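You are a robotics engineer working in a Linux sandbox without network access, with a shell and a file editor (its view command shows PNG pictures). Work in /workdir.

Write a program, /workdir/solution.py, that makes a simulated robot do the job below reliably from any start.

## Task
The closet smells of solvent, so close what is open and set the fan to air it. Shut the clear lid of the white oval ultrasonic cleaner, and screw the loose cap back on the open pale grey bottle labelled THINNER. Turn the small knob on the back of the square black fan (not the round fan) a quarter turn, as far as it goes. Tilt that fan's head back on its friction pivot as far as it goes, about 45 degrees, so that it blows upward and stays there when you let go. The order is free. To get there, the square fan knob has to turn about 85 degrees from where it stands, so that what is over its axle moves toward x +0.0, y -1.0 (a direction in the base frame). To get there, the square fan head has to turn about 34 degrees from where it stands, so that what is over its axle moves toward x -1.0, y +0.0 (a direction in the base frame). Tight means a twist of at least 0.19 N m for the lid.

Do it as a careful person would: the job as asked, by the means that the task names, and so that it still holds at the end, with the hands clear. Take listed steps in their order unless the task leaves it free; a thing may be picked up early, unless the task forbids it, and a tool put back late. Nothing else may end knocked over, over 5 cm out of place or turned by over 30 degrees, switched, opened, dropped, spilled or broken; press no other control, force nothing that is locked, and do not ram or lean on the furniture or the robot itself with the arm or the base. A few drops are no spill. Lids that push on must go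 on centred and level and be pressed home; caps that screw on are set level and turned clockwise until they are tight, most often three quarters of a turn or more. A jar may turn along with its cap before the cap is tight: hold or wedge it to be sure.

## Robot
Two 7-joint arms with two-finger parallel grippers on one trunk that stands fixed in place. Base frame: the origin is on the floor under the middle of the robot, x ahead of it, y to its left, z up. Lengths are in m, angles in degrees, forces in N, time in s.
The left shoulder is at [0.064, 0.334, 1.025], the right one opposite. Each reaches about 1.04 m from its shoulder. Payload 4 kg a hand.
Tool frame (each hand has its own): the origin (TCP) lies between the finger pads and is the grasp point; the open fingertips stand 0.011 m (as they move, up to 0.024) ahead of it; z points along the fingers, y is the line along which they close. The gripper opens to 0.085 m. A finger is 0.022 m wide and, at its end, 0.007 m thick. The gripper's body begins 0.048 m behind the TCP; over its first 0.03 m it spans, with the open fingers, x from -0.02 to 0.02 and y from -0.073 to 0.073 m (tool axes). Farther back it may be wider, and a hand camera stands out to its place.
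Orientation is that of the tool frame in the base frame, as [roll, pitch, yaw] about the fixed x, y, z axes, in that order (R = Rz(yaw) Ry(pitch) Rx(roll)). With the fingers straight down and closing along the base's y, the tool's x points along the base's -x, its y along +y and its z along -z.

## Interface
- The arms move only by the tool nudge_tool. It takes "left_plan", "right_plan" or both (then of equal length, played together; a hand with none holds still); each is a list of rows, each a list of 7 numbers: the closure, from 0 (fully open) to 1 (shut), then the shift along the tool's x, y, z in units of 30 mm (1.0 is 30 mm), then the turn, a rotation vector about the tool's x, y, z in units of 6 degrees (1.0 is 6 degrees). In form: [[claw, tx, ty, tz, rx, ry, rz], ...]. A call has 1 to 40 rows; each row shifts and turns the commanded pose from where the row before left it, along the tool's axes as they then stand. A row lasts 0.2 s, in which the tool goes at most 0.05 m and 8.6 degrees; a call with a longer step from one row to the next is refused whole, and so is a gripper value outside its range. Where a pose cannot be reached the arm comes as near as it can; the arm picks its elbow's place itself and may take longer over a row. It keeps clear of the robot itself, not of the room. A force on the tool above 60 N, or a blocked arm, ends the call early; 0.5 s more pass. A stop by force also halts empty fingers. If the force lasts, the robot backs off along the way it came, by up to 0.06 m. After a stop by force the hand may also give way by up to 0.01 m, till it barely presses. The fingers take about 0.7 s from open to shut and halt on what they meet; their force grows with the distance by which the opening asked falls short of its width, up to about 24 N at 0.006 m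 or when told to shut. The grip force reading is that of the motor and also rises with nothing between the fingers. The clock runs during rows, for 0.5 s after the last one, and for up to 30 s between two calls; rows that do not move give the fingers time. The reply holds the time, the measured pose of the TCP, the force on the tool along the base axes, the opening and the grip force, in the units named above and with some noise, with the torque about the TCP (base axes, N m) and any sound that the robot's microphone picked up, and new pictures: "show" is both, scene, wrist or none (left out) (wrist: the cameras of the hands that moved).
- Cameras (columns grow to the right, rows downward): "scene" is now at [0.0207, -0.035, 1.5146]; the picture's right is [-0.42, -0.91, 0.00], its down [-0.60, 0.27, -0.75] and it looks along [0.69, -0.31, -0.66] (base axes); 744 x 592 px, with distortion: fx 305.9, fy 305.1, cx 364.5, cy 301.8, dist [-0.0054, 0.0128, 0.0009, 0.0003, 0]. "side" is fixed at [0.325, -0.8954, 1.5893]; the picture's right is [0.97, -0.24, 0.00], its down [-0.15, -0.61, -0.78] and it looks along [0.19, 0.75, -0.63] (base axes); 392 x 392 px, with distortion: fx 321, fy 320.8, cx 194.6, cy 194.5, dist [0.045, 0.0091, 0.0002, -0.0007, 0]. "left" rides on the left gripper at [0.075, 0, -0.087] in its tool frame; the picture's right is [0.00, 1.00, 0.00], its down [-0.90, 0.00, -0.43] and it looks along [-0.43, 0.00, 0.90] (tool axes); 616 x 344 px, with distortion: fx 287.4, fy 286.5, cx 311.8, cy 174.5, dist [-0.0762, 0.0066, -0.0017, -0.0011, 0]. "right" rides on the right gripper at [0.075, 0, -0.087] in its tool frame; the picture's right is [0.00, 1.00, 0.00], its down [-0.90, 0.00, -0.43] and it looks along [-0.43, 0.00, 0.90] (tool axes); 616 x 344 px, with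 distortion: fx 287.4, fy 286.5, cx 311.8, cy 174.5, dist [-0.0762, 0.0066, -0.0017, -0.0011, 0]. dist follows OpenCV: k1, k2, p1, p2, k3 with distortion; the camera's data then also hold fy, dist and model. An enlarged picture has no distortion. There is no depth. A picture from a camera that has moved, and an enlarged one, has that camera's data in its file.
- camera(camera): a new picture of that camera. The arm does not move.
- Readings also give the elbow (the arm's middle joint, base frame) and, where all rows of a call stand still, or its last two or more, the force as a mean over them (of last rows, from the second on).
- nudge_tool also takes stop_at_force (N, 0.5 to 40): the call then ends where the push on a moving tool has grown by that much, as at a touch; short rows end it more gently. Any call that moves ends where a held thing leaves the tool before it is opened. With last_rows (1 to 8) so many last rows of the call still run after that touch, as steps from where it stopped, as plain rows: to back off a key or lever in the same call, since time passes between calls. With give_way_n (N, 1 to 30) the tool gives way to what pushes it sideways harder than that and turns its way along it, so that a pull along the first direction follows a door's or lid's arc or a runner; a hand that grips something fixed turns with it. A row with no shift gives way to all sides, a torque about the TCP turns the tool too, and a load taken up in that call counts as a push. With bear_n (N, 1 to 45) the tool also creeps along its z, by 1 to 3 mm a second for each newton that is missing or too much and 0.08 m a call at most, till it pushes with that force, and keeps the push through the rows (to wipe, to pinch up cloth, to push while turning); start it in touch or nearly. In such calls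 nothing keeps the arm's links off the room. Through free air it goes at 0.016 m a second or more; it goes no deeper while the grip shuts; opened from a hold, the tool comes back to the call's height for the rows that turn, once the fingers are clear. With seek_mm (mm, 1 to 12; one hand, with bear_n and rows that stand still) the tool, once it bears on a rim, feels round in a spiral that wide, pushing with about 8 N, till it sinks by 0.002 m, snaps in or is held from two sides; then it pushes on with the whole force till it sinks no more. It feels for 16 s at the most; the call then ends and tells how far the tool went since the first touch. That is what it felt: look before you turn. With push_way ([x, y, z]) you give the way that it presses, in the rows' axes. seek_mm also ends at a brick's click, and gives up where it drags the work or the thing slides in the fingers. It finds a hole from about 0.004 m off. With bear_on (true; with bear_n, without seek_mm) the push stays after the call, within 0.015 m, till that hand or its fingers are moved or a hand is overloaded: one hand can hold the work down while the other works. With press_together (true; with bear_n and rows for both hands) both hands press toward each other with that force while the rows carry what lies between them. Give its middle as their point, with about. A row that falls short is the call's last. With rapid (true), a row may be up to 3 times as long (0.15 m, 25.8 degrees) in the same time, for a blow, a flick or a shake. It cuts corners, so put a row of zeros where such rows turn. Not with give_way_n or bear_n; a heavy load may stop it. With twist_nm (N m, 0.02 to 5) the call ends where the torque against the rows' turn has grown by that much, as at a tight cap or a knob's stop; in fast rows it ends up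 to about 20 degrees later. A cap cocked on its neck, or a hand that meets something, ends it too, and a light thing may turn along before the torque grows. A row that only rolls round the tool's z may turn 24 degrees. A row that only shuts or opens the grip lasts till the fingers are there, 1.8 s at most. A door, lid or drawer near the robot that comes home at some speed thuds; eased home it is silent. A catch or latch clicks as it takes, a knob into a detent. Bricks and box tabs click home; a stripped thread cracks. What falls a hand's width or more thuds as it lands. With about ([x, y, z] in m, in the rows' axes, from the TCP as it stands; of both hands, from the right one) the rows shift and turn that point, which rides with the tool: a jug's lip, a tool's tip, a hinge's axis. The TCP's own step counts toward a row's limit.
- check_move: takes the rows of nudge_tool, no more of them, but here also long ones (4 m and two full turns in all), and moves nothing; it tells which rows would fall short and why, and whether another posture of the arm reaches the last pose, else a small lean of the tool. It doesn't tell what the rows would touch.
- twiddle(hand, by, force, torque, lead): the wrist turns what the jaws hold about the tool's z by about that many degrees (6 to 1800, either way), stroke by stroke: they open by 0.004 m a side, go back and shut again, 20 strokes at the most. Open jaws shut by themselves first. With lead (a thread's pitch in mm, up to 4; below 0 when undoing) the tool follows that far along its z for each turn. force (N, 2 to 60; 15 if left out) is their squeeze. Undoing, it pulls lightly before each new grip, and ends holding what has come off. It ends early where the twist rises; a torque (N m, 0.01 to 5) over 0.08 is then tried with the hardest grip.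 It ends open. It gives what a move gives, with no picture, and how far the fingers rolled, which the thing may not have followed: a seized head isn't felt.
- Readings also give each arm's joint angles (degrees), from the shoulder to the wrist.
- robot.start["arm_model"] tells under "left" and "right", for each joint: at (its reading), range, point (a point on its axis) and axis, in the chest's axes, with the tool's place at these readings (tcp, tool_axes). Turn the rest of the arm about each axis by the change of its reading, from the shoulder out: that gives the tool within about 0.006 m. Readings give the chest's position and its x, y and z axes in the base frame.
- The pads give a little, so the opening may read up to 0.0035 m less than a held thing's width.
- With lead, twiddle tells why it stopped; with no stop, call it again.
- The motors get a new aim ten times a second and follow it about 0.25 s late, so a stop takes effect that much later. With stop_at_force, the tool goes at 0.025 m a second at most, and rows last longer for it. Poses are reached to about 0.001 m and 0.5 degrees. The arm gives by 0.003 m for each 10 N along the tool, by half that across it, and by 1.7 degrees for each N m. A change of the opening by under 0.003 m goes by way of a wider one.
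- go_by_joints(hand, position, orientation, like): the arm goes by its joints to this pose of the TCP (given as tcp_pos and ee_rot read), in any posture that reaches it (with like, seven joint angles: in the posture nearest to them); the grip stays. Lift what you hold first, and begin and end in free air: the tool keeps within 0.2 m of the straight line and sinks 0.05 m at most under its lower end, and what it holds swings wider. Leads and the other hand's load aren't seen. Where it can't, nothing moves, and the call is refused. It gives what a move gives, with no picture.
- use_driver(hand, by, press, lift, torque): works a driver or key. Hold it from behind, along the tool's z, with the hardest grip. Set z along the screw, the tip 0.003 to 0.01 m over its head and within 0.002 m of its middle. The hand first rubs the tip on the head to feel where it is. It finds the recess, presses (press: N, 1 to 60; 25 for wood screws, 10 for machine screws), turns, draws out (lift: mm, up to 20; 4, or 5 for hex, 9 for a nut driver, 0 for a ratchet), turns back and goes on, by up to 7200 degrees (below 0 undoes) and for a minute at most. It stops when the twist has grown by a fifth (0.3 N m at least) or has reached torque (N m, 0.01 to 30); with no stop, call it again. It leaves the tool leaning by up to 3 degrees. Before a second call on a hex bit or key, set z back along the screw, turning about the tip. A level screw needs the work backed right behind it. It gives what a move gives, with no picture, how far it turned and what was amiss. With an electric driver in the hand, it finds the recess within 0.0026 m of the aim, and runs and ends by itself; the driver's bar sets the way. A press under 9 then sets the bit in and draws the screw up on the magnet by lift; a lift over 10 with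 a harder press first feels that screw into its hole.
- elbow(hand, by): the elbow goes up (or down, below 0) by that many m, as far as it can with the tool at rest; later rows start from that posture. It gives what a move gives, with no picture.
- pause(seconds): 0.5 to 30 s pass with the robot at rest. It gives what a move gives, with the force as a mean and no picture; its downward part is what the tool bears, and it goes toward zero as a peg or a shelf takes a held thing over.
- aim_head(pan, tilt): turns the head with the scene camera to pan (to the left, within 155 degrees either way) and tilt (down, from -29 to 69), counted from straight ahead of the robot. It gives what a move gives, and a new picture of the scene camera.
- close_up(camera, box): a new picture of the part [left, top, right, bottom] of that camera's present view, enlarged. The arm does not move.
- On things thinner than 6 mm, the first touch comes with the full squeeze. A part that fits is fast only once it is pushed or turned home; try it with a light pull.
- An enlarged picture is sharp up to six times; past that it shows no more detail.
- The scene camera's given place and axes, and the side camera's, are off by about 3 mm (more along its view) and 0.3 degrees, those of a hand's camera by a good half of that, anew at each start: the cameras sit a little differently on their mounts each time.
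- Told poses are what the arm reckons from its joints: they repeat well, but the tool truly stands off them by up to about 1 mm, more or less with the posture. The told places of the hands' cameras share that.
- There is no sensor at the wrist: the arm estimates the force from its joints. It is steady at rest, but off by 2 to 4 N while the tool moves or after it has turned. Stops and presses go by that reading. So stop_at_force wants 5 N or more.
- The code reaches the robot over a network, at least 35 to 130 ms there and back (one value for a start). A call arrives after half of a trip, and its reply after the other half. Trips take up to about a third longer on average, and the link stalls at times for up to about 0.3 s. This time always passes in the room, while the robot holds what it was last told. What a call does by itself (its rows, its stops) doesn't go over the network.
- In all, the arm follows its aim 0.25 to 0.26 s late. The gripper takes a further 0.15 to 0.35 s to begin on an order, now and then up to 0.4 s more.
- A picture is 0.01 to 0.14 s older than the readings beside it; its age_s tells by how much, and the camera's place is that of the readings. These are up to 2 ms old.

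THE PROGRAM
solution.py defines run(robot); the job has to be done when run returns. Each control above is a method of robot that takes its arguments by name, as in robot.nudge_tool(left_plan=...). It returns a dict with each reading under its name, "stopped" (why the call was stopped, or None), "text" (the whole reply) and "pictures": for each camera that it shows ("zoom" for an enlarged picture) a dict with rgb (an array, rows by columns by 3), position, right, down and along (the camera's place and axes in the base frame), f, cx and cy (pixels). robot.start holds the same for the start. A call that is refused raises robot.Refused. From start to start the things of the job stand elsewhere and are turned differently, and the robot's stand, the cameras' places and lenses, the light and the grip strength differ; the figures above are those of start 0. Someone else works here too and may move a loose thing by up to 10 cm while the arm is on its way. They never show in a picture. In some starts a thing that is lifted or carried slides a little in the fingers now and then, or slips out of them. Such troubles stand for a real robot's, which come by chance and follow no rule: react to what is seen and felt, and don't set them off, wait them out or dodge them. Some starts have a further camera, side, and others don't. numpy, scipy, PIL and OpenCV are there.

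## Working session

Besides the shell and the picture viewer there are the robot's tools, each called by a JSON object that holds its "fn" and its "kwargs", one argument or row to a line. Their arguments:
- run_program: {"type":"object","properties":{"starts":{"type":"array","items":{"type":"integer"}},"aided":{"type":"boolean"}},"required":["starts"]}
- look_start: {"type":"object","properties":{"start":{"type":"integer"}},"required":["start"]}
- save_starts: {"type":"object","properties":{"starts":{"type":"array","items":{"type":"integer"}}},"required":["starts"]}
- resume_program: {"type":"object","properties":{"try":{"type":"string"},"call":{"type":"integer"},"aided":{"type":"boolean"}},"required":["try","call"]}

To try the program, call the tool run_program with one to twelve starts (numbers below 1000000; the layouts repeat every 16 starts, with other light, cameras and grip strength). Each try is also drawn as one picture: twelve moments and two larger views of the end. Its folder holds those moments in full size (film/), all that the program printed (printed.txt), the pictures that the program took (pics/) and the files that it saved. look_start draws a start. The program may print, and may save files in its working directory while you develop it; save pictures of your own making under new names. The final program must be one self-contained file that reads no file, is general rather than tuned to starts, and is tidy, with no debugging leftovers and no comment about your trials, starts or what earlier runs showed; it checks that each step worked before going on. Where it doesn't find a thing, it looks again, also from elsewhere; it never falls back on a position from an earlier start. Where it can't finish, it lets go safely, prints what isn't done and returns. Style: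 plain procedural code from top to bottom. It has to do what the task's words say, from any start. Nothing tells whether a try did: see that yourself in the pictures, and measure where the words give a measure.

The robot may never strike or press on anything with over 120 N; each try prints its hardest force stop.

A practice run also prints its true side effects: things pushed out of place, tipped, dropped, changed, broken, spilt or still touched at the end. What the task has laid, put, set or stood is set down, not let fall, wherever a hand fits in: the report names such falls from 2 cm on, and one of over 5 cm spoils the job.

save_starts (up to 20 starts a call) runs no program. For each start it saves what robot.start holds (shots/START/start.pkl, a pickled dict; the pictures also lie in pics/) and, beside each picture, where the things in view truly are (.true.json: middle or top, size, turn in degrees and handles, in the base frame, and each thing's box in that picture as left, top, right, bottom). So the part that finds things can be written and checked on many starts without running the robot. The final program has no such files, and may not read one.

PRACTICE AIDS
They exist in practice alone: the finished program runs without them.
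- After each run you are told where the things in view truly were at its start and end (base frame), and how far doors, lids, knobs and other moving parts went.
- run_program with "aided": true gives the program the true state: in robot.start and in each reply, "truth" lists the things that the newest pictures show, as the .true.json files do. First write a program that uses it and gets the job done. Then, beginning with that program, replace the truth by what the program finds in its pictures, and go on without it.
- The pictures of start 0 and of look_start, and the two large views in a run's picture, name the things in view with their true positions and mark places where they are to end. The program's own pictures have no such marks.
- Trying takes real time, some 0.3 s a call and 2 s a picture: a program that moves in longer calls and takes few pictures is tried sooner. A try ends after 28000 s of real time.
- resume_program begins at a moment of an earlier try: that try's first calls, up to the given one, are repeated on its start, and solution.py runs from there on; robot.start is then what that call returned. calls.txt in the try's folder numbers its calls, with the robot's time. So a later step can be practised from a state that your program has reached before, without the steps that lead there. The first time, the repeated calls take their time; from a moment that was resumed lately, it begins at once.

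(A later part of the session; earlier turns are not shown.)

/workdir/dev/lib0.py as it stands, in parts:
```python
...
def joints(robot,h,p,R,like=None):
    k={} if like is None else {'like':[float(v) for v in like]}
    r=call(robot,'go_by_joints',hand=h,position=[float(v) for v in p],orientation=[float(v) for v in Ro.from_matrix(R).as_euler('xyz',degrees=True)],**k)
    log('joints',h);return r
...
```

View /workdir/dev/a.png

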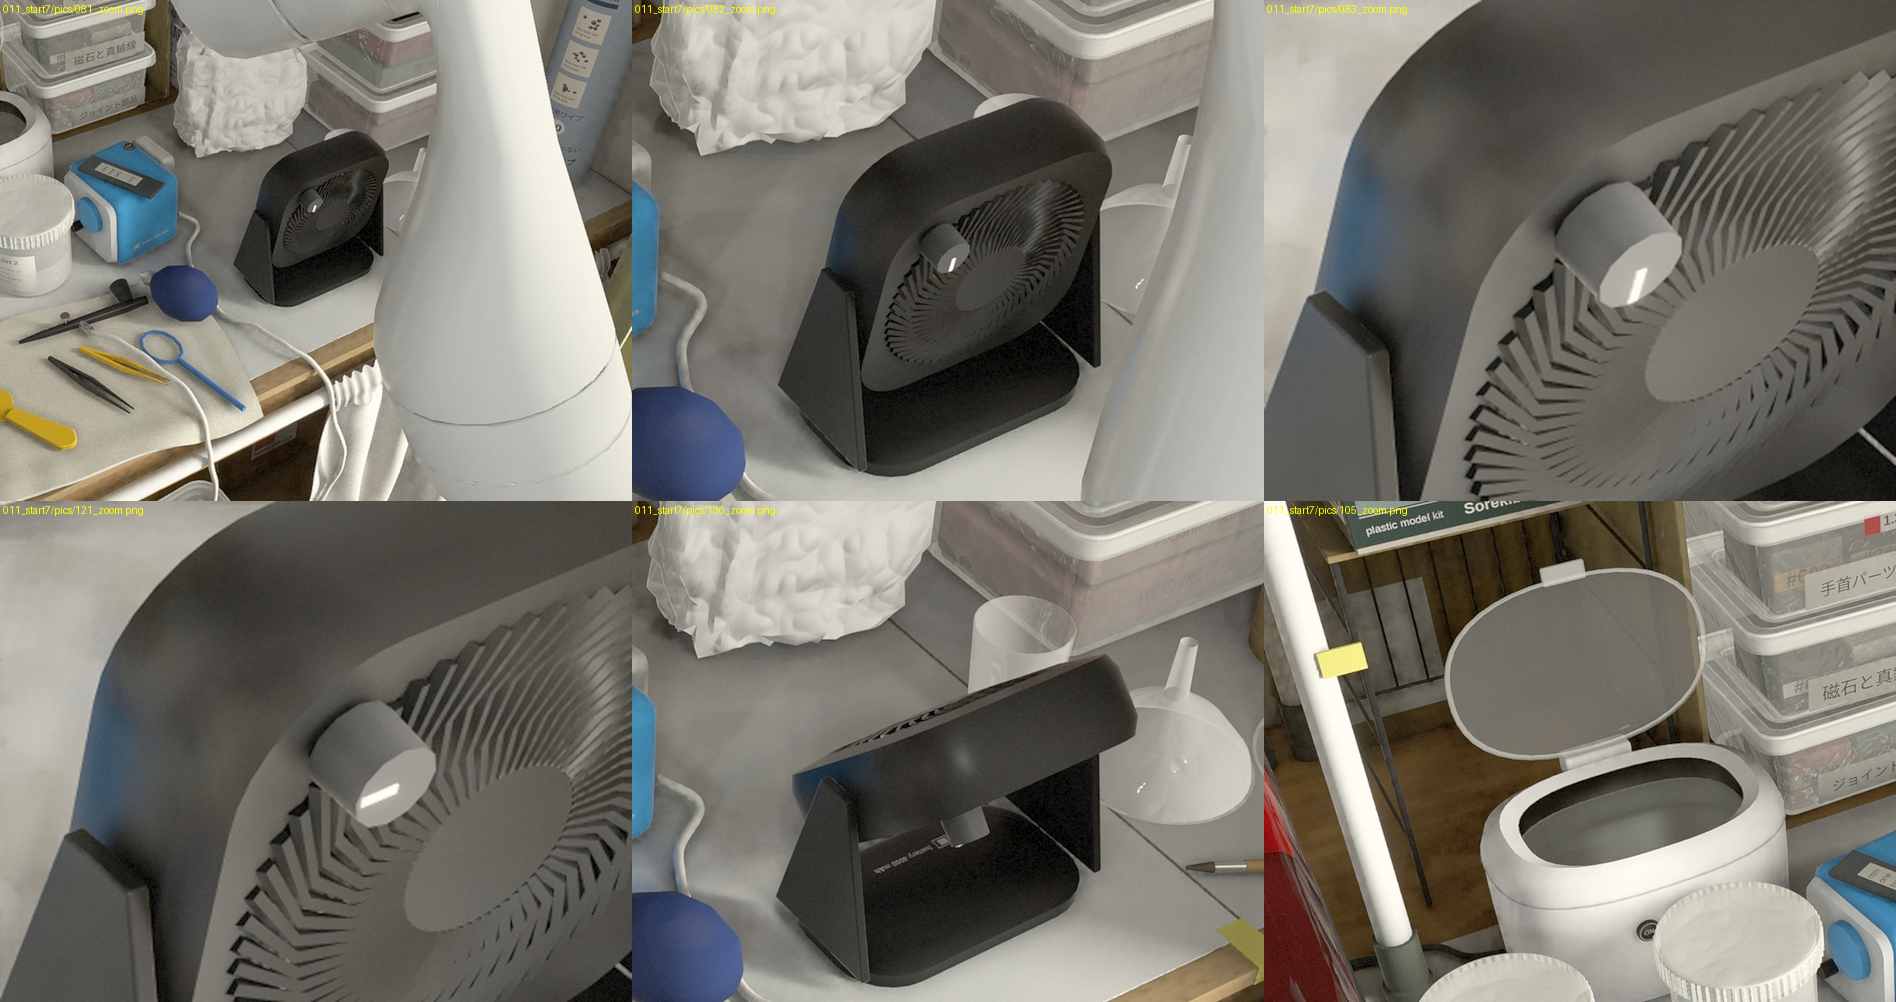

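View /workdir/dev/b.png

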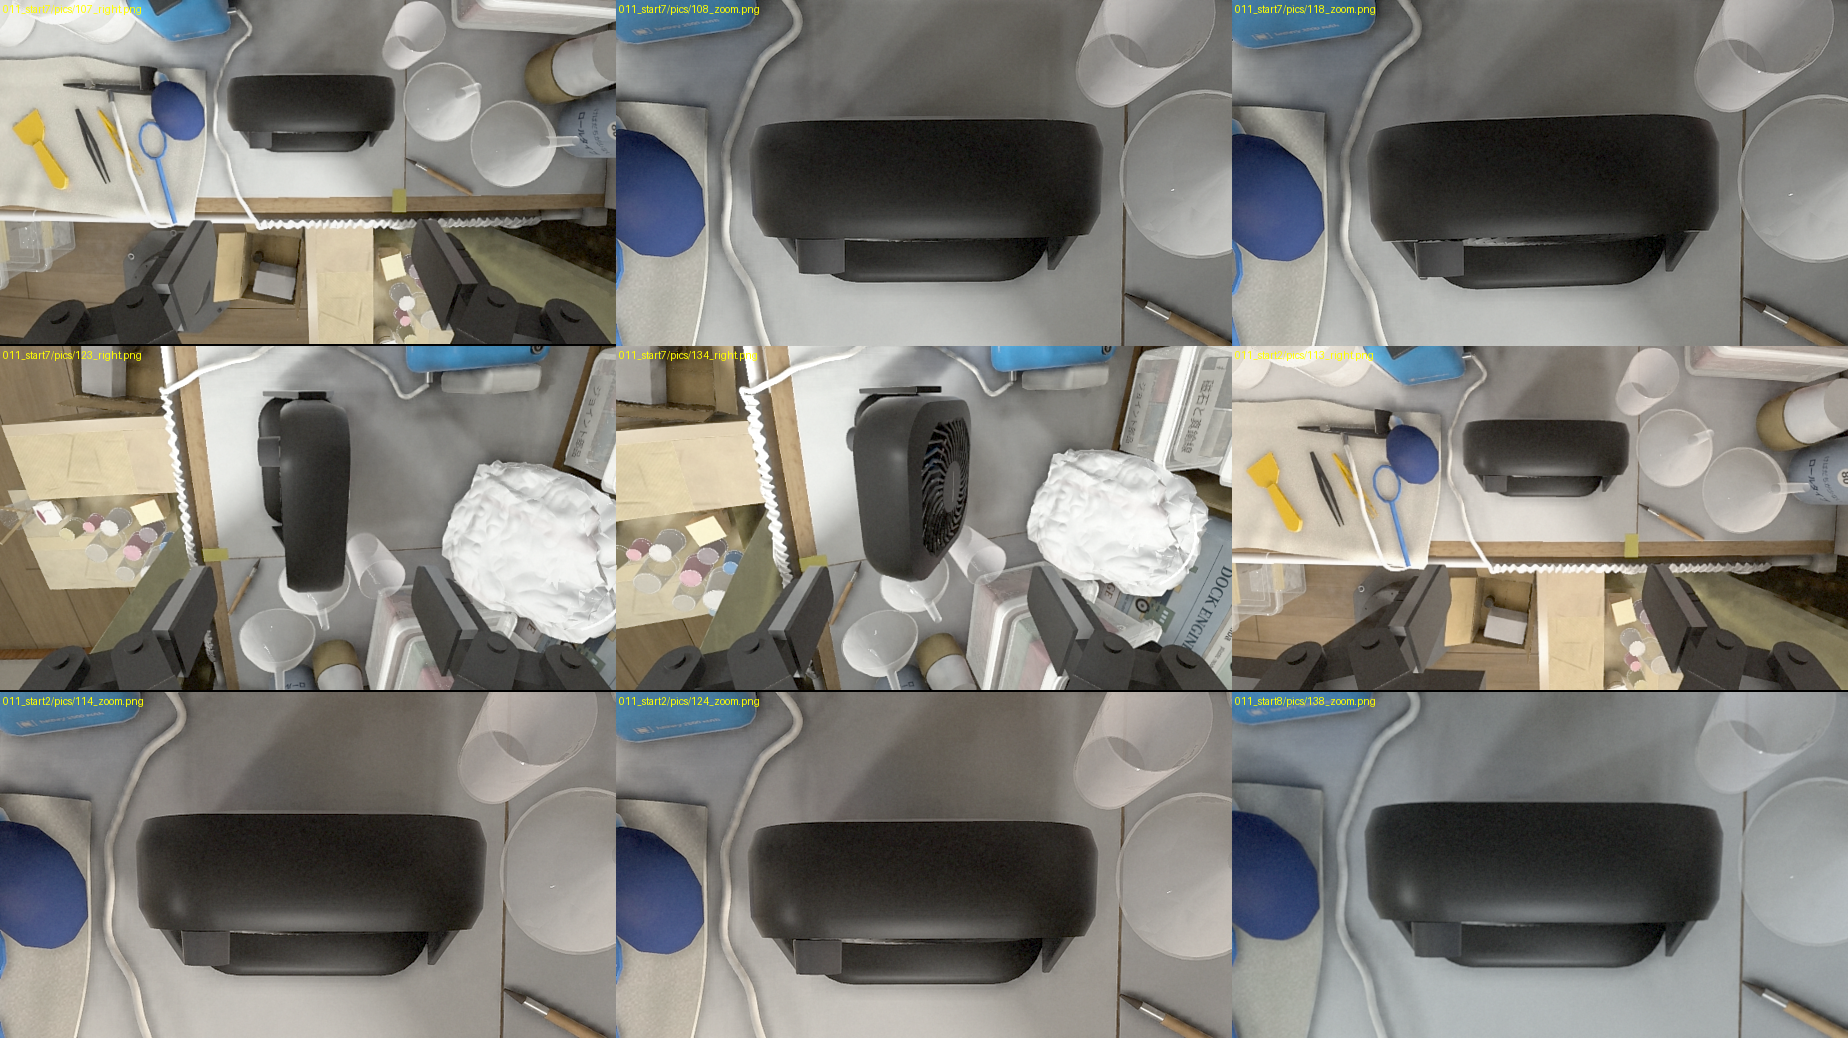

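```bash
mkdir -p /workdir/dev/src; cd /workdir/dev; cat > vis0.py <<'E'
import numpy as np, cv2, json, glob, time
from PIL import Image
from scipy.optimize import minimize
from scipy.ndimage import map_coordinates
from scipy.spatial.transform import Rotation
np.set_printoptions(precision=4,suppress=True,linewidth=200)
X,Y,Z=np.eye(3)
BENCH=0.8
def spin(axis,deg): return Rotation.from_rotvec(np.asarray(axis,float)*np.radians(deg)).as_matrix()
def load(f):
    j=json.load(open(f.replace('.png','.json')));p={k:(np.array(v) if isinstance(v,list) else v) for k,v in j.items()}
    p['rgb']=np.array(Image.open(f).convert('RGB'));p['name']=f
    if 'dist' in p:
        K=np.array([[p['f'],0,p['cx']],[0,p['fy'],p['cy']],[0,0,1]]);K2=K.copy();K2[1,1]=p['f']
        p['rgb']=cv2.undistort(p['rgb'],K,p['dist'],None,K2)
    return p
def project(pic,points):
    d=points-pic['position'];depth=np.maximum(d@pic['along'],0.01)
    return np.stack([pic['cx']+pic['f']*(d@pic['right'])/depth,pic['cy']+pic['f']*(d@pic['down'])/depth],-1)
def edge_field(pic,blur):
    if blur not in pic:
        image=cv2.GaussianBlur(np.sqrt(pic['rgb'].astype(np.float32)+10),(0,0),0.9)
        slope=cv2.Sobel(image,cv2.CV_32F,1,0)+1j*cv2.Sobel(image,cv2.CV_32F,0,1)
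        field=(slope**2).sum(2);energy=np.abs(field)
        field/=cv2.dilate(energy,np.ones((5,5)))+4*np.percentile(energy,30)+0.3
        field=(cv2.GaussianBlur(field.real,(0,0),blur)+1j*cv2.GaussianBlur(field.imag,(0,0),blur))*np.hypot(1,blur)
        pic[blur]=field/np.maximum(1,np.abs(field))
    return pic[blur]
def outline(pic,shape,spacing=2):
    solids,lines=shape
    hulls=[]
    for s in solids:
        px=project(pic,s);i=cv2.convexHull(px.astype(np.float32),returnPoints=False)[:,0];i=np.r_[i,i[0]]
        hulls.append((s[i],px[i]))
    out=[]
    for k,(pts,px) in enumerate(hulls+[(l,project(pic,l)) for l in lines]):
        run=np.r_[0,np.cumsum(np.linalg.norm(np.diff(px,axis=0),axis=1))]
        at=np.linspace(0,run[-1],int(run[-1]/spacing)+2)
        pts=np.stack([np.interp(at,run,c) for c in pts.T],1)
        seg=np.stack([pts[:-1],pts[1:]],1)
        if k<len(hulls):
            for j,(_,o) in enumerate(hulls):
                if j!=k:
                    n=np.diff(o,axis=0)@[[0,-1],[1,0]]
                    seg=seg[(project(pic,seg.mean(1))@n.T>(o[:-1]*n).sum(1)).any(1)]
        out.append(seg)
    return np.concatenate(out)
def support(pic,seg,blur):
    px=project(pic,seg);mid=px.mean(-2);d=(px[...,1,:]-px[...,0,:])@[1,1j]
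    v=map_coordinates(edge_field(pic,blur),[mid[...,1],mid[...,0]],order=1)
    return -(v*np.conj(d/(np.abs(d)+1e-9))**2).real
def match(pics,model,p,blur):
    return np.mean([support(c,outline(c,model(p,c['position'])),blur).mean() for c in pics])
def refine(pics,model,p,steps,blurs=(3,1.5,0.8)):
    p=np.array(p,float);steps=np.diag(steps)[np.nonzero(steps)];n=len(steps)
    for b in blurs:
        r=minimize(lambda d:-match(pics,model,p+d@steps,b),np.zeros(n),method='Nelder-Mead',options={'initial_simplex':np.r_[np.zeros((1,n)),np.eye(n)*b],'xatol':0.05*b,'fatol':1,'adaptive':n>5})
        p=p+r.x@steps
    return p,-r.fun
def draw(pic,shape,crop=True,size=600,gamma=0.7,text=''):
    seg=outline(pic,shape,5);s=support(pic,seg,0.8);px=project(pic,seg.mean(1));im=(255*(pic['rgb']/255)**gamma).astype(np.uint8)
    lo=px.min(0)-12;hi=px.max(0)+12
    if not crop: lo=np.zeros(2);hi=np.array(im.shape[1::-1])
    k=size/(hi-lo).max();c=(lo+hi)/2
    M=np.array([[k,0,size/2-k*c[0]],[0,k,size/2-k*c[1]]]);im=cv2.warpAffine(im,M,(size,size),flags=cv2.INTER_CUBIC)
    for q,v in zip(px*k+M[:,2],s): cv2.circle(im,(int(q[0]*16),int(q[1]*16)),16,(0,255,0) if v>0.4 else (255,0,0),-1,cv2.LINE_AA,4)
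    cv2.putText(im,text,(3,14),0,0.5,(255,255,0),1)
    return im
def sheet(ims,cols,f='/workdir/dev/a.png'):
    ims=list(ims)
    while len(ims)%cols: ims.append(ims[0]*0)
    Image.fromarray(np.vstack([np.hstack(ims[i:i+cols]) for i in range(0,len(ims),cols)])).save(f)
def ring(r,z,facing=0,span=np.pi):
    a=facing+np.linspace(-span,span,41)
    return np.c_[r*np.cos(a),r*np.sin(a),np.full(41,z)]
def slab(hx,hy,r,z):
    a=np.linspace(0,np.pi/2,7);c=np.c_[hx-r+r*np.cos(a),hy-r+r*np.sin(a),np.full(7,z)]
    return np.r_[c,c[::-1]*[-1,1,1],c*[-1,-1,1],c[::-1]*[1,-1,1],c[:1]]
def oval(hx,hy,power,z):
    a=np.linspace(0,2*np.pi,61);c,s=np.cos(a),np.sin(a);k=(np.abs(c)**power+np.abs(s)**power)**(-1/power)
    return np.c_[hx*k*c,hy*k*s,np.full(61,z)]
R='/workdir/runs/'
E
cat > cal1.py <<'E'
from vis0 import *
def bottle(p,eye):
    x,y,z=p[:3];R,z1,r2,r3,rn,zf,rf,l0,l1=p[3:]
    foot=np.array([x,y,z]);f=np.arctan2(eye[1]-y,eye[0]-x)
    body=np.concatenate([ring(r,h) for r,h in [(R-0.003,0),(R,0.004),(R,z1),(r2,0.128),(r3,0.145),(rn,0.162)]])
    solids=[body,np.r_[ring(rn,0.16),ring(rn,0.188)],np.r_[ring(rf,zf),ring(rf,zf+0.002)]]
    lines=[ring(rn-0.0007,0.188,f,1.5),ring(R,l0,f,1.2),ring(R,l1,f,1.2)]
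    return [s+foot for s in solids],[l+foot for l in lines]
sh=[0.028,0.115,0.026,0.02,0.0125,0.164,0.0155,0.02,0.105]
data=[('011_start7/pics/006_zoom',.563,.007),('011_start2/pics/006_zoom',.545,.026),('011_start8/pics/006_zoom',.465,.042),('007_start0/pics/025_right',.546,.059),('007_start0/pics/028_right',.546,.059),('011_start7/pics/018_left',.563,.007)]
ims=[]
for f,x,y in data:
    c=load(R+f+'.png')
    p,s=refine([c],bottle,[x,y,.8]+sh,[.001,.001,0]+[0]*9)
    p,s=refine([c],bottle,p,[.0005,.0005,0,.0003,.001,.0005,.0005,.0003,.001,.0003,.002,.002])
    print(f,p,s);ims.append(draw(c,bottle(p,c['position'])))
sheet(ims,3)
E
time python3 cal1.py
```

```text
011_start7/pics/006_zoom [0.5679 0.0029 0.8    0.0285 0.1163 0.0265 0.0194 0.0125 0.1638 0.0156 0.0261 0.1023] 0.567630878845277
011_start2/pics/006_zoom [0.5472 0.0278 0.8    0.0286 0.1188 0.0262 0.0187 0.0125 0.1636 0.0154 0.0251 0.1024] 0.5637060938601054
011_start8/pics/006_zoom [0.4606 0.0408 0.8    0.0284 0.1122 0.0269 0.0196 0.0116 0.1634 0.0158 0.0264 0.1179] 0.6365259891156732
007_start0/pics/025_right [0.5456 0.0668 0.8    0.0289 0.1149 0.0246 0.017  0.012  0.1623 0.0155 0.0163 0.0988] 0.5394363282318007
007_start0/pics/028_right [0.545  0.0603 0.8    0.0287 0.1114 0.0272 0.016  0.0135 0.1659 0.0158 0.0261 0.1036] 0.4268713502416341
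011_start7/pics/018_left [0.563  0.0082 0.8    0.0289 0.1149 0.0261 0.0178 0.0125 0.1626 0.0159 0.0339 0.1017] 0.44740861216143557
real	0m8.582s
user	0m8.636s
sys	0m0.092s
```

View /workdir/dev/a.png

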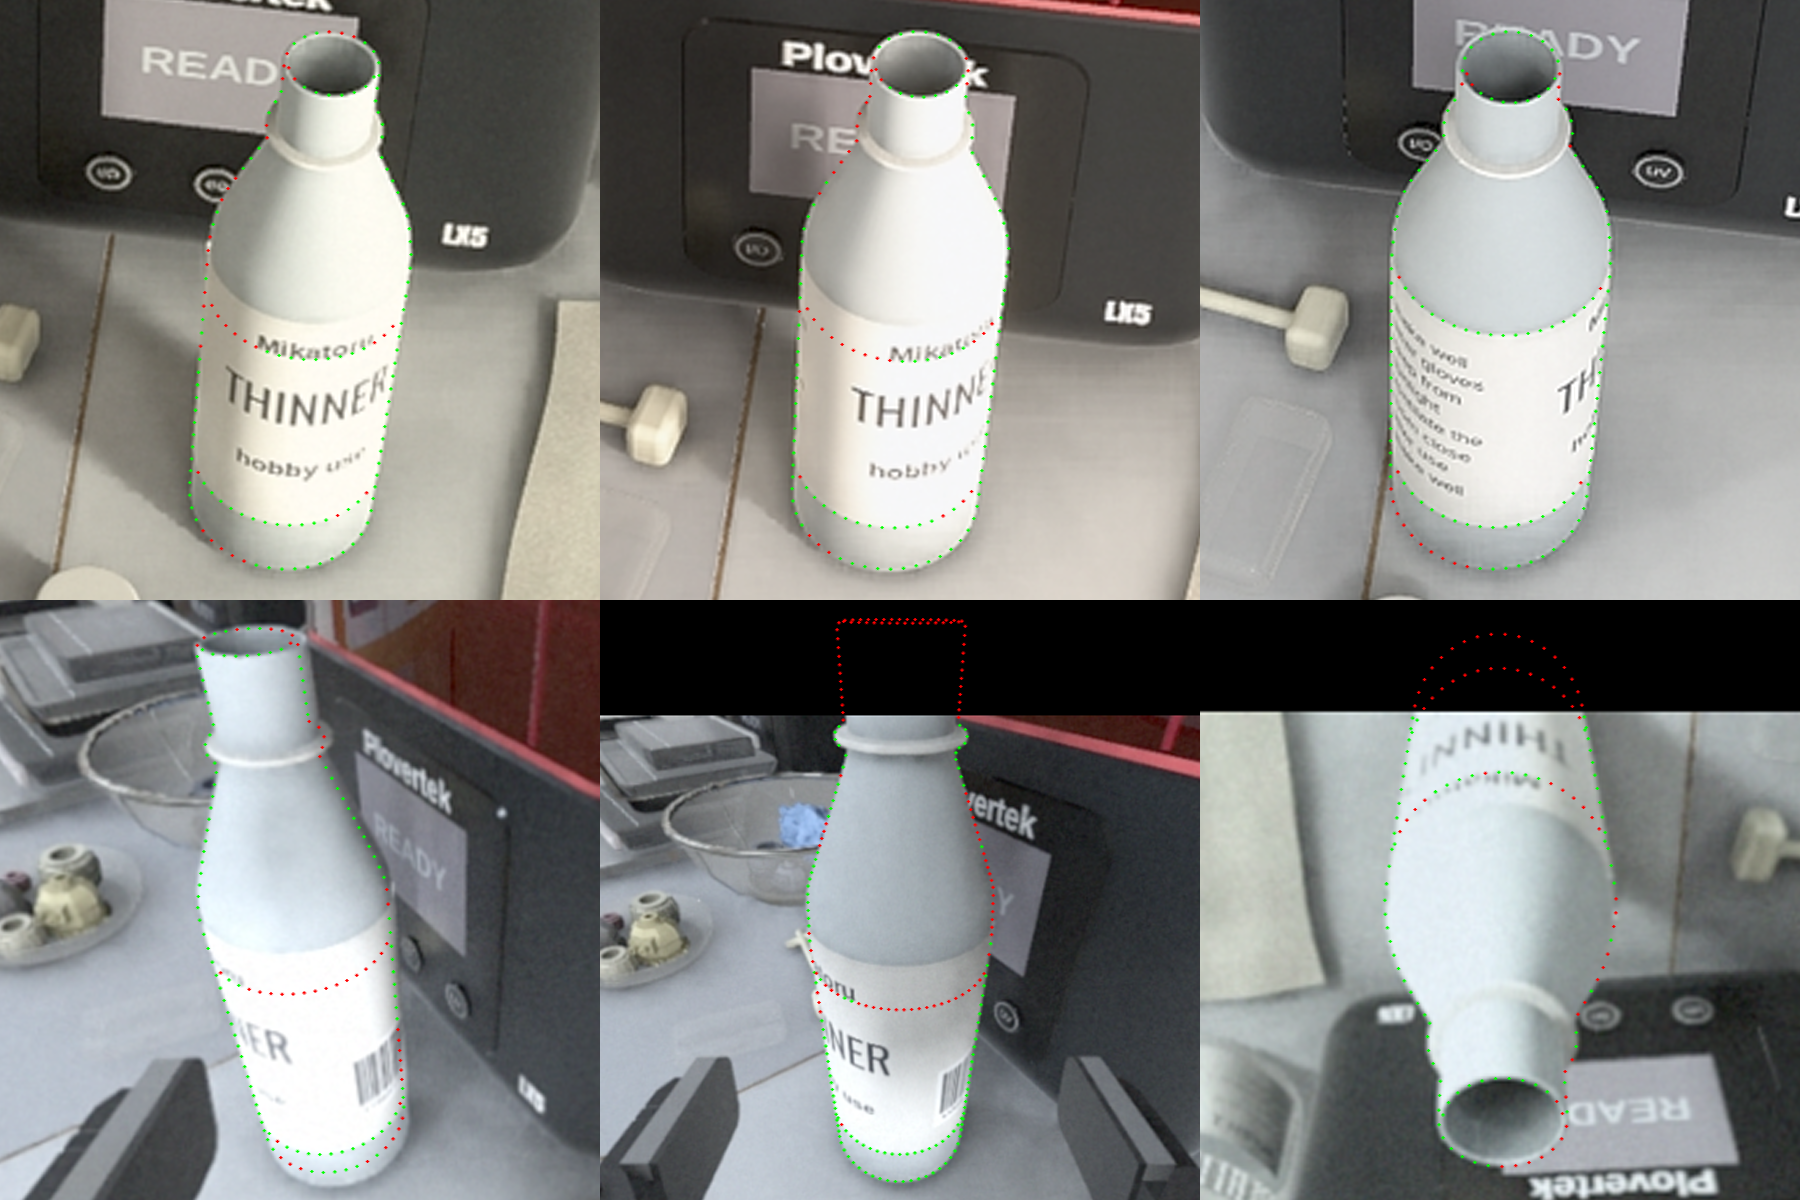

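```bash
cd /workdir/dev; sed -i "s/np.sqrt(pic\['rgb'\].astype(np.float32)+10)/pic['rgb'].astype(np.float32)/; s/np.percentile(energy,30)+0.3/np.percentile(energy,30)+100/" vis0.py
cat >> vis0.py <<'E'
def calibrate(model,pics,poses,psteps,sh,ssteps,rounds=3):
    sh=np.array(sh,float);n=len(psteps);poses=[np.array(p,float) for p in poses]
    for it in range(rounds+1):
        res=[refine([c],model,np.r_[p,sh],list(psteps)+[0]*len(sh),(5,3,1.5) if it==0 else (1.5,0.8)) for c,p in zip(pics,poses)]
        poses=[r[0][:n] for r in res]
        if it==rounds: break
        for rep in range(2):
          for k,st in enumerate(ssteps):
            if not st: continue
            ds=np.linspace(-4,4,9)*st/(1+it+rep)
            v=[np.mean([match([c],model,np.r_[p,sh+d*np.eye(len(sh))[k]],[2.5,1.5,0.8][min(it,2)]) for c,p in zip(pics,poses)]) for d in ds]
            sh[k]+=ds[np.argmax(v)]
    print('shape',sh)
    for c,r in zip(pics,res): print(c['name'][-32:],r[0][:n],round(r[1],2))
    return [draw(c,model(r[0],c['position']),size=480) for c,r in zip(pics,res)]
E
cat > cal1.py <<'E'
from vis0 import *
def bottle(p,eye):
    x,y,z=p[:3];R,z1,r2,r3,rn,zf,rf,l0,l1,r4=p[3:]
    foot=np.array([x,y,z]);f=np.arctan2(eye[1]-y,eye[0]-x)
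    body=np.concatenate([ring(r,h) for r,h in [(R-0.003,0),(R,0.004),(R,z1),(r2,0.128),(r3,0.14),(r4,0.16)]])
    solids=[body,np.r_[ring(rn,0.16),ring(rn,0.188)],np.r_[ring(rf,zf),ring(rf,zf+0.002)]]
    lines=[ring(rn-0.0007,0.188,f,1.5),ring(R,l0,f,1.2),ring(R,l1,f,1.2)]
    return [s+foot for s in solids],[l+foot for l in lines]
sh=[0.028,0.118,0.026,0.021,0.0125,0.164,0.0155,0.026,0.118,0.0125]
data=[('011_start7/pics/006_zoom',.563,.007),('011_start2/pics/006_zoom',.545,.026),('011_start8/pics/006_zoom',.465,.042),('007_start0/pics/025_right',.546,.059),('007_start0/pics/028_right',.546,.059),('011_start7/pics/018_left',.563,.007)]
calibrate(bottle,[load(R+d[0]+'.png') for d in data],[(*d[1:],.8) for d in data],[.001]*3,sh,[.0002,.001,.0005,.0005,.0002,.0005,.0003,.001,.001,.0003])
E
cat > cal2.py <<'E'
from vis0 import *
def fan(p,eye):
    x,y,z,yaw,tilt=p[:5];hw,hh,r,xf,xb,cf,cb,bx,by,br,bz,py,px,pt,pz,p0,kl,m1,m2=p[5:]
    head=np.concatenate([slab(hh-c,hw-c,r-c,d) for d,c in [(xb,cb),(m1,0),(m2,0),(xf,cf)]])[:,::-1]
    knob=(np.r_[ring(0.0095,-0.02),ring(0.0095,kl)]+[0.0453,0.041,0])[:,::-1]
    solids=[s@spin(-Y,tilt).T+[0,0,0.095] for s in (head,knob)]+[np.r_[slab(bx,by,br,0),slab(bx,by,br,bz)]]
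    solids+=[np.array([[a*w,side*b,h] for a in (-1,1) for b in (py-0.005,py) for w,h in [(px,p0),(pt,pz)]]) for side in (-1,1)]
    return [s@spin(Z,yaw).T+[x,y,z] for s in solids],[]
sh=[0.0675,0.0675,0.028,0.024,-0.021,0.001,0.003,0.0425,0.072,0.025,0.01,0.0765,0.04,0.01,0.107,0.008,-0.035,-0.012,0.018]
data=[('011_start7/pics/082_zoom',.57,-.57,8),('011_start7/pics/136_zoom',.57,-.57,45),('011_start7/pics/108_zoom',.57,-.57,8),('011_start2/pics/114_zoom',.52,-.57,8),('011_start7/pics/123_right',.57,-.57,5),('011_start7/pics/134_right',.57,-.57,45),('011_start8/pics/112_zoom',.47,-.57,8),('011_start2/pics/088_zoom',.52,-.57,8)]
sheet(calibrate(fan,[load(R+d[0]+'.png') for d in data],[(*d[1:3],.8,0,d[3]) for d in data],[.0007]*3+[.5,.5],sh,[.001]*19,rounds=4),4)
E
cat > cal3.py <<'E'
from vis0 import *
def cleaner(p,eye):
    x,y,z,yaw,ang=p[:5];tx,thx,thy,tp,tz,lx,lhx,lhy,lp,tw,t0,t1,ohx,ohy=p[5:]
    lid=[oval(lhx,lhy,lp,0)-[lx,0,0],np.array([[-t0,-tw,0],[-t1,-tw,0],[-t1,tw,0],[-t0,tw,0]])]
    lines=[l@spin(Y,ang).T for l in lid]+[oval(thx,thy,tp,tz)-[tx,0,0],oval(ohx,ohy,lp,tz)-[tx,0,0]]
    return [],[l@spin(Z,yaw).T+[x,y,z] for l in lines]
sh=[0.066,0.045,0.078,3.2,-0.004,0.066,0.064,0.092,2.5,0.015,0.13,0.138,0.06,0.09]
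data=[('011_start7/pics/105_zoom',.916,-.287),('011_start8/pics/134_zoom',.816,-.287),('011_start2/pics/111_zoom',.866,-.287),('011_start8/pics/120_right',.816,-.287),('011_start8/pics/124_right',.816,-.287),('011_start7/pics/090_right',.916,-.287),('011_start7/pics/095_right',.916,-.287),('011_start2/pics/100_right',.866,-.287)]
sheet(calibrate(cleaner,[load(R+d[0]+'.png') for d in data],[(*d[1:3],.921,0,94) for d in data],[.0005]*3+[0,0],sh,[.001,.001,.001,.15,.001,.001,.001,.001,.1,.001,.001,.001,.001,.001],rounds=4),4,'/workdir/dev/b.png')
E
nproc; export OMP_NUM_THREADS=1; (python3 cal1.py > o1 & python3 cal2.py > o2 & python3 cal3.py > o3 ; wait); cat o1 o2 o3
```

```text
2
shape [0.0282 0.1195 0.0262 0.0172 0.0123 0.1638 0.0154 0.0262 0.1177 0.0131]
uns/011_start7/pics/006_zoom.png [0.566  0.0029 0.8018] 0.58
uns/011_start2/pics/006_zoom.png [0.542  0.0277 0.8052] 0.6
uns/011_start8/pics/006_zoom.png [0.4581 0.0407 0.8038] 0.63
ns/007_start0/pics/025_right.png [0.5437 0.0583 0.8025] 0.67
ns/007_start0/pics/028_right.png [0.5438 0.0585 0.8025] 0.49
uns/011_start7/pics/018_left.png [0.5609 0.0083 0.802 ] 0.44
shape [ 0.0665  0.0678  0.0293  0.024  -0.018   0.0013  0.0018  0.0473  0.0766  0.0236  0.013   0.0765  0.039   0.013   0.1068  0.0063 -0.0323 -0.0126  0.02  ]
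uns/011_start7/pics/082_zoom.png [ 0.5749 -0.582   0.7918  1.444   9.0821] 0.59
uns/011_start7/pics/136_zoom.png [ 0.5766 -0.5837  0.7882  2.5303 45.8527] 0.55
uns/011_start7/pics/108_zoom.png [ 0.5683 -0.5703  0.7865  0.1448  8.7659] 0.62
uns/011_start2/pics/114_zoom.png [ 0.5185 -0.5711  0.7962 -0.2367 12.173 ] 0.58
ns/011_start7/pics/123_right.png [ 0.5684 -0.5711  0.7908  2.0522  5.7186] 0.54
ns/011_start7/pics/134_right.png [ 0.5677 -0.5701  0.7947  1.5625 43.7116] 0.6
uns/011_start8/pics/112_zoom.png [ 0.471  -0.5763  0.7906  1.4544  8.8056] 0.57
uns/011_start2/pics/088_zoom.png [ 0.5259 -0.5755  0.7911  1.179   8.7344] 0.45
shape [ 0.066   0.0434  0.0778  2.5625 -0.0048  0.0663  0.0643  0.092   2.55    0.0137  0.1403  0.1405  0.06    0.0897]
uns/011_start7/pics/105_zoom.png [ 0.9553 -0.3074  0.8949  0.     94.    ] 0.57
uns/011_start8/pics/134_zoom.png [ 0.8438 -0.2958  0.8942  0.     94.    ] 0.53
uns/011_start2/pics/111_zoom.png [ 0.9028 -0.2968  0.8949  0.     94.    ] 0.57
ns/011_start8/pics/120_right.png [ 0.8153 -0.2901  0.9133  0.     94.    ] 0.28
ns/011_start8/pics/124_right.png [ 0.818  -0.2896  0.9134  0.     94.    ] 0.45
ns/011_start7/pics/090_right.png [ 0.9153 -0.2922  0.9127  0.     94.    ] 0.28
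ns/011_start7/pics/095_right.png [ 0.9182 -0.2922  0.9131  0.     94.    ] 0.46
ns/011_start2/pics/100_right.png [ 0.8687 -0.2918  0.9111  0.     94.    ] 0.46
```

View /workdir/dev/a.png

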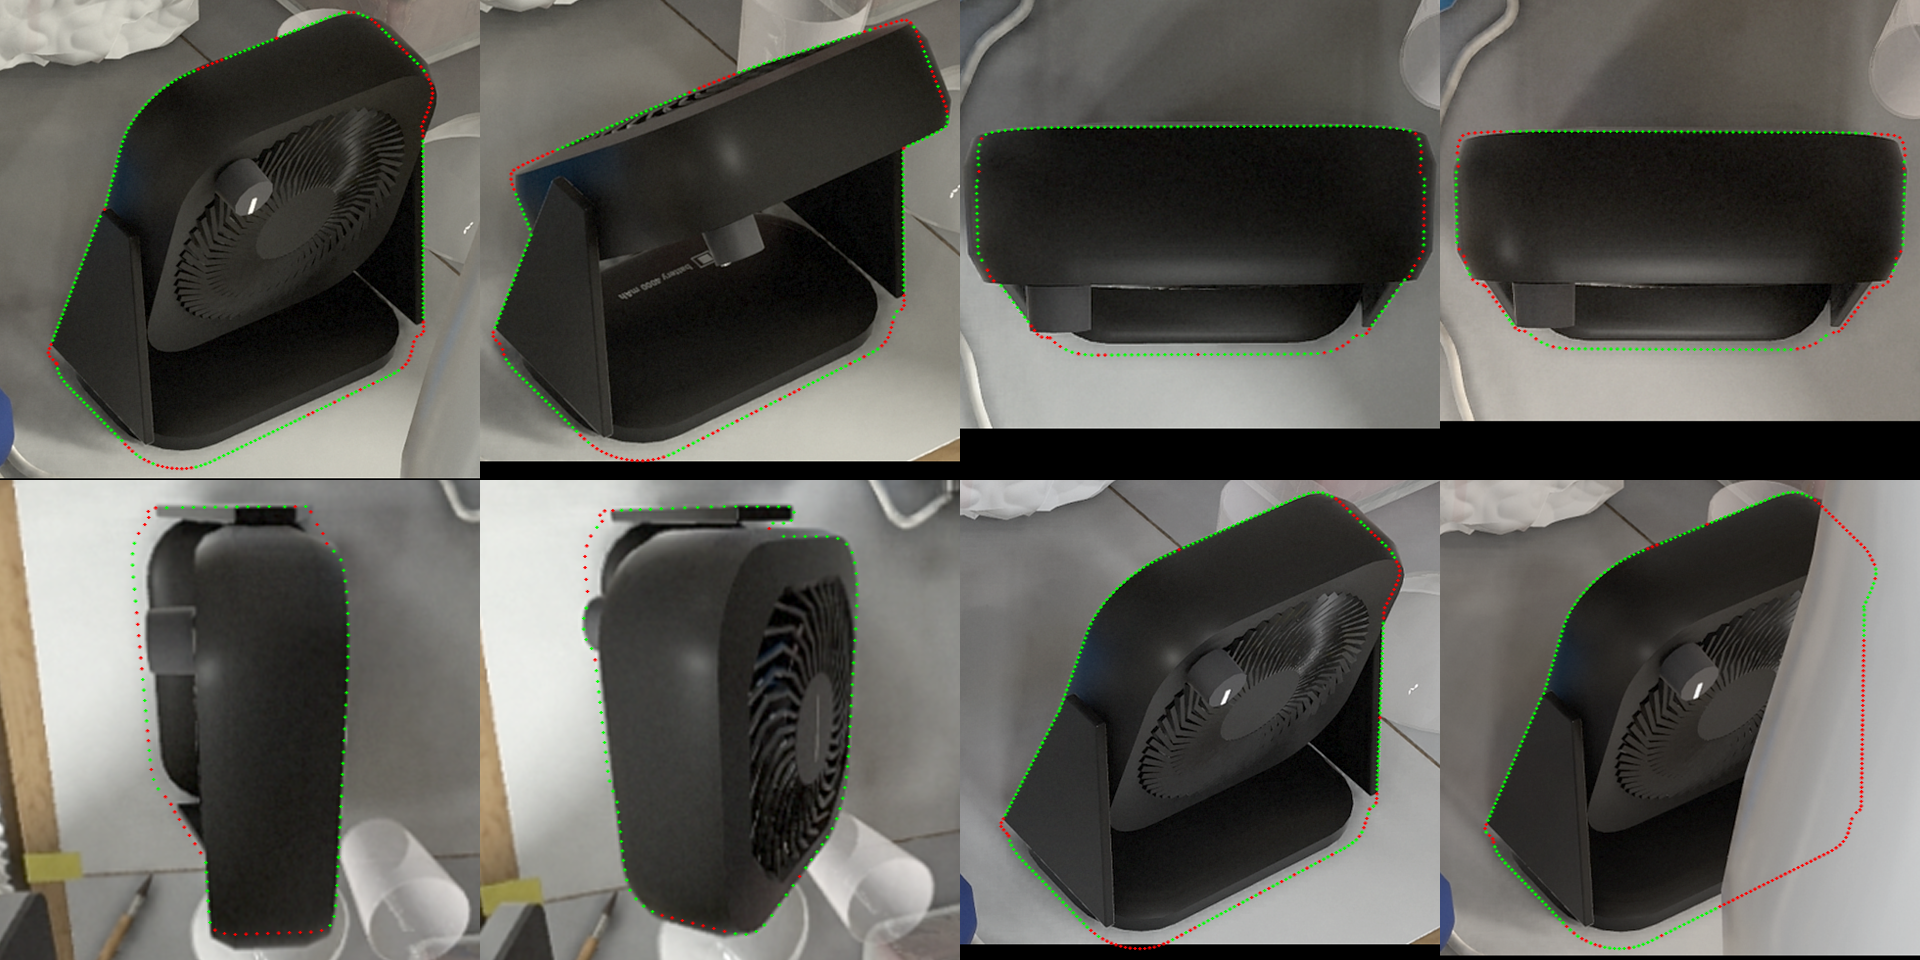

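View /workdir/dev/b.png

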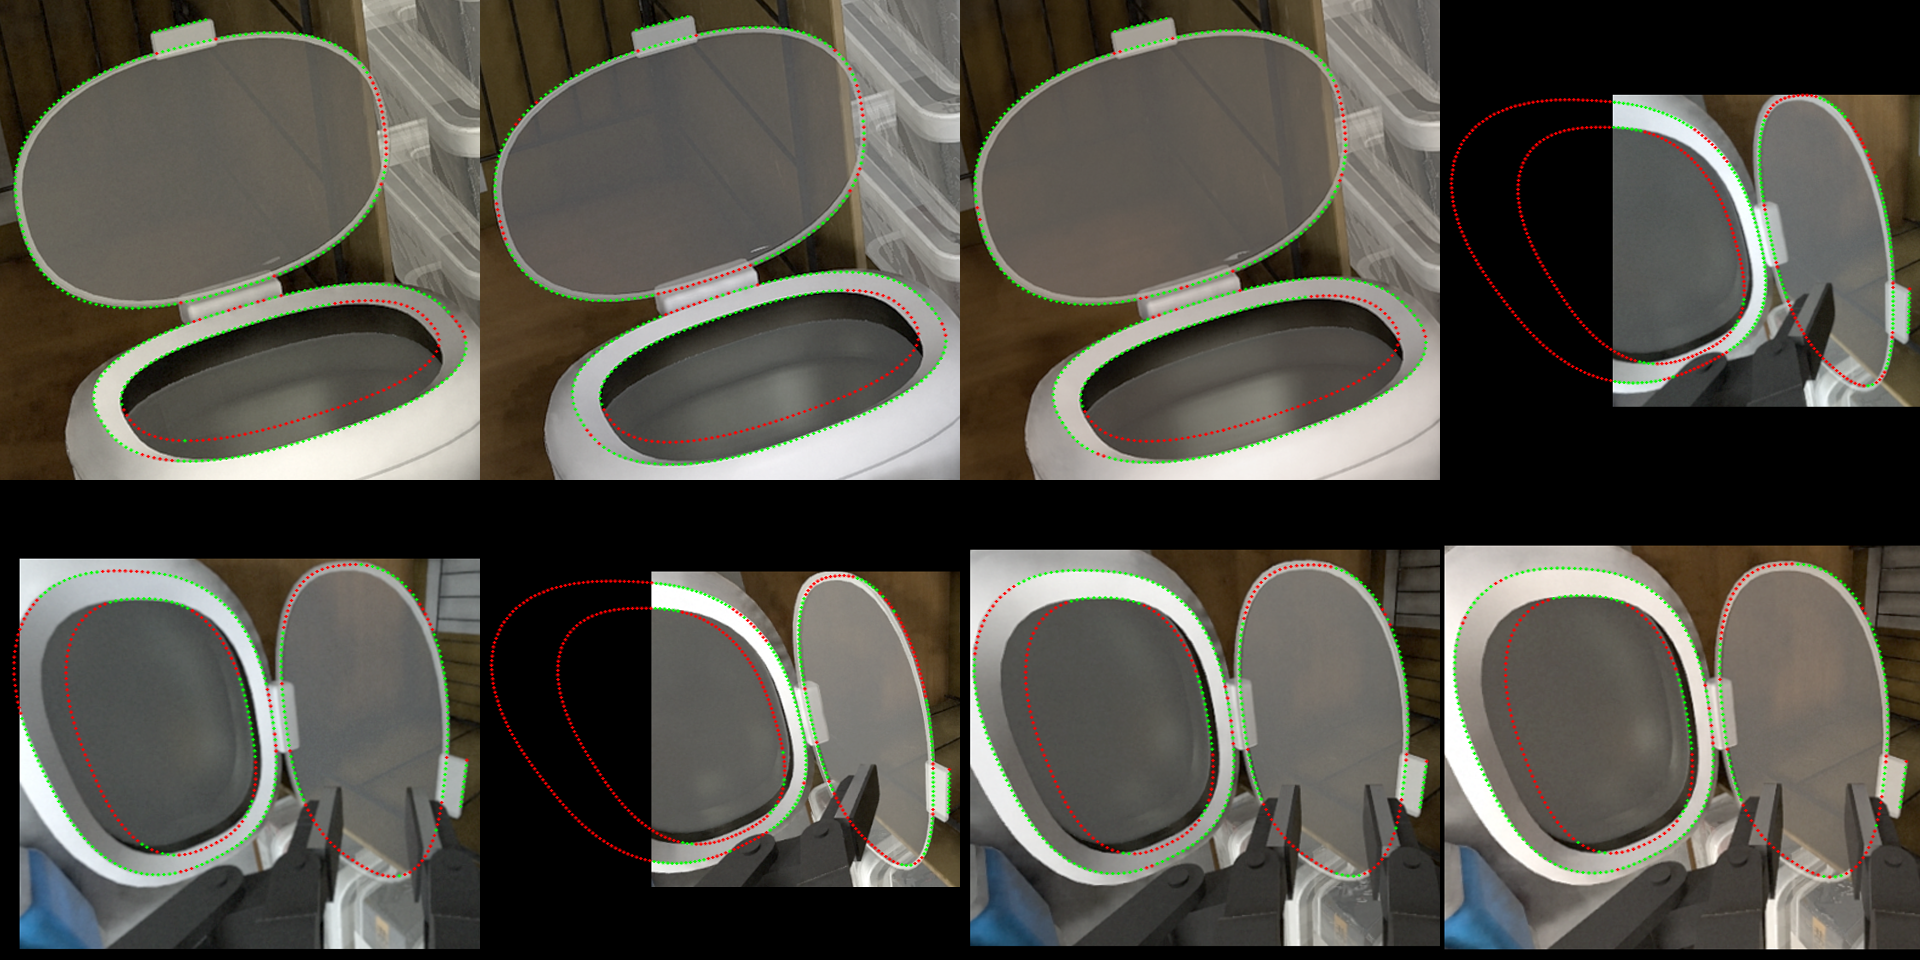

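```bash
cd /workdir/dev; python3 - <<'E'
s=open('vis0.py').read()
a=s.index("        field=(slope**2)");b=s.index("        field=(cv2.GaussianBlur(field.real")
s=s[:a]+"""        field=(slope**2).sum(2);strength=np.sqrt(np.abs(field))
        crest=np.maximum(strength-cv2.GaussianBlur(strength,(0,0),3),0)
        field*=crest/(cv2.dilate(crest,np.ones((5,5)))+np.percentile(strength,30)+12)/(strength**2+1e-6)
"""+s[b:]
open('vis0.py','w').write(s)
E
sed -i 's/\[.001\]\*3,sh/[.001,.001,0],sh/' cal1.py
sed -i 's/\[.0007\]\*3+\[.5,.5\]/[.0007,.0007,0,.5,0]/; s/^sh=.*/sh=[0.0675,0.0675,0.03,0.024,-0.021,0.002,0.004,0.04,0.069,0.028,0.01,0.0765,0.038,0.012,0.107,0.006,-0.033,-0.012,0.018]/' cal2.py
sed -i 's/\[.0005\]\*3+\[0,0\]/[.0005,.0005,0,0,0]/; s/^sh=.*/sh=[0.068,0.048,0.076,3,-0.004,0.066,0.062,0.087,2.5,0.013,0.126,0.134,0.06,0.086]/' cal3.py
export OMP_NUM_THREADS=1; (python3 cal1.py > o1 & python3 cal2.py > o2 & python3 cal3.py > o3 ; wait); cat o1 o2 o3; python3 -c "
from PIL import Image
a=Image.open('a.png');b=Image.open('b.png');c=Image.new('RGB',(1920,960))
for i,(im,k) in enumerate([(a,0),(a,1),(a,2),(a,4),(b,0),(b,1),(b,4),(b,7)]): c.paste(im.crop((k%4*480,k//4*480,k%4*480+480,k//4*480+480)),(i%4*480,i//4*480))
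c.save('c.png')"
```

```text
shape [0.0285 0.1205 0.0266 0.0152 0.0125 0.1655 0.0155 0.0262 0.1185 0.0138]
uns/011_start7/pics/006_zoom.png [0.5677 0.0029 0.8   ] 0.5
uns/011_start2/pics/006_zoom.png [0.5467 0.0279 0.8   ] 0.52
uns/011_start8/pics/006_zoom.png [0.4607 0.0408 0.8   ] 0.54
ns/007_start0/pics/025_right.png [0.5444 0.0604 0.8   ] 0.48
ns/007_start0/pics/028_right.png [0.5448 0.0603 0.8   ] 0.38
uns/011_start7/pics/018_left.png [0.5624 0.0083 0.8   ] 0.36
shape [ 0.0665  0.0672  0.0304  0.024  -0.0197  0.0027  0.0038  0.038   0.0702  0.0287  0.018   0.0757  0.0367  0.0133  0.106   0.0152 -0.0295 -0.0112  0.0172]
uns/011_start7/pics/082_zoom.png [ 0.5672 -0.5745  0.8     1.78    8.    ] 0.48
uns/011_start7/pics/136_zoom.png [ 0.5653 -0.5728  0.8     3.1257 45.    ] 0.37
uns/011_start7/pics/108_zoom.png [ 0.5639 -0.5706  0.8     0.1161  8.    ] 0.54
uns/011_start2/pics/114_zoom.png [ 0.5129 -0.5709  0.8    -0.1986  8.    ] 0.56
ns/011_start7/pics/123_right.png [ 0.5654 -0.5699  0.8     1.9026  5.    ] 0.5
ns/011_start7/pics/134_right.png [ 0.5663 -0.5688  0.8     2.3229 45.    ] 0.43
uns/011_start8/pics/112_zoom.png [ 0.4634 -0.5673  0.8     1.8399  8.    ] 0.47
uns/011_start2/pics/088_zoom.png [ 0.5181 -0.5669  0.8     1.8305  8.    ] 0.35
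shape [ 0.0637  0.049   0.0749  2.7    -0.0069  0.0659  0.061   0.0872  2.5967  0.0141  0.1296  0.1363  0.0649  0.0864]
uns/011_start7/pics/105_zoom.png [ 0.9116 -0.2953  0.921   0.     94.    ] 0.46
uns/011_start8/pics/134_zoom.png [ 0.8039 -0.2842  0.921   0.     94.    ] 0.4
uns/011_start2/pics/111_zoom.png [ 0.8612 -0.2854  0.921   0.     94.    ] 0.45
ns/011_start8/pics/120_right.png [ 0.808  -0.2862  0.921   0.     94.    ] 0.19
ns/011_start8/pics/124_right.png [ 0.8126 -0.2874  0.921   0.     94.    ] 0.41
ns/011_start7/pics/090_right.png [ 0.9081 -0.2871  0.921   0.     94.    ] 0.18
ns/011_start7/pics/095_right.png [ 0.9128 -0.2896  0.921   0.     94.    ] 0.41
ns/011_start2/pics/100_right.png [ 0.8582 -0.2876  0.921   0.     94.    ] 0.27
```

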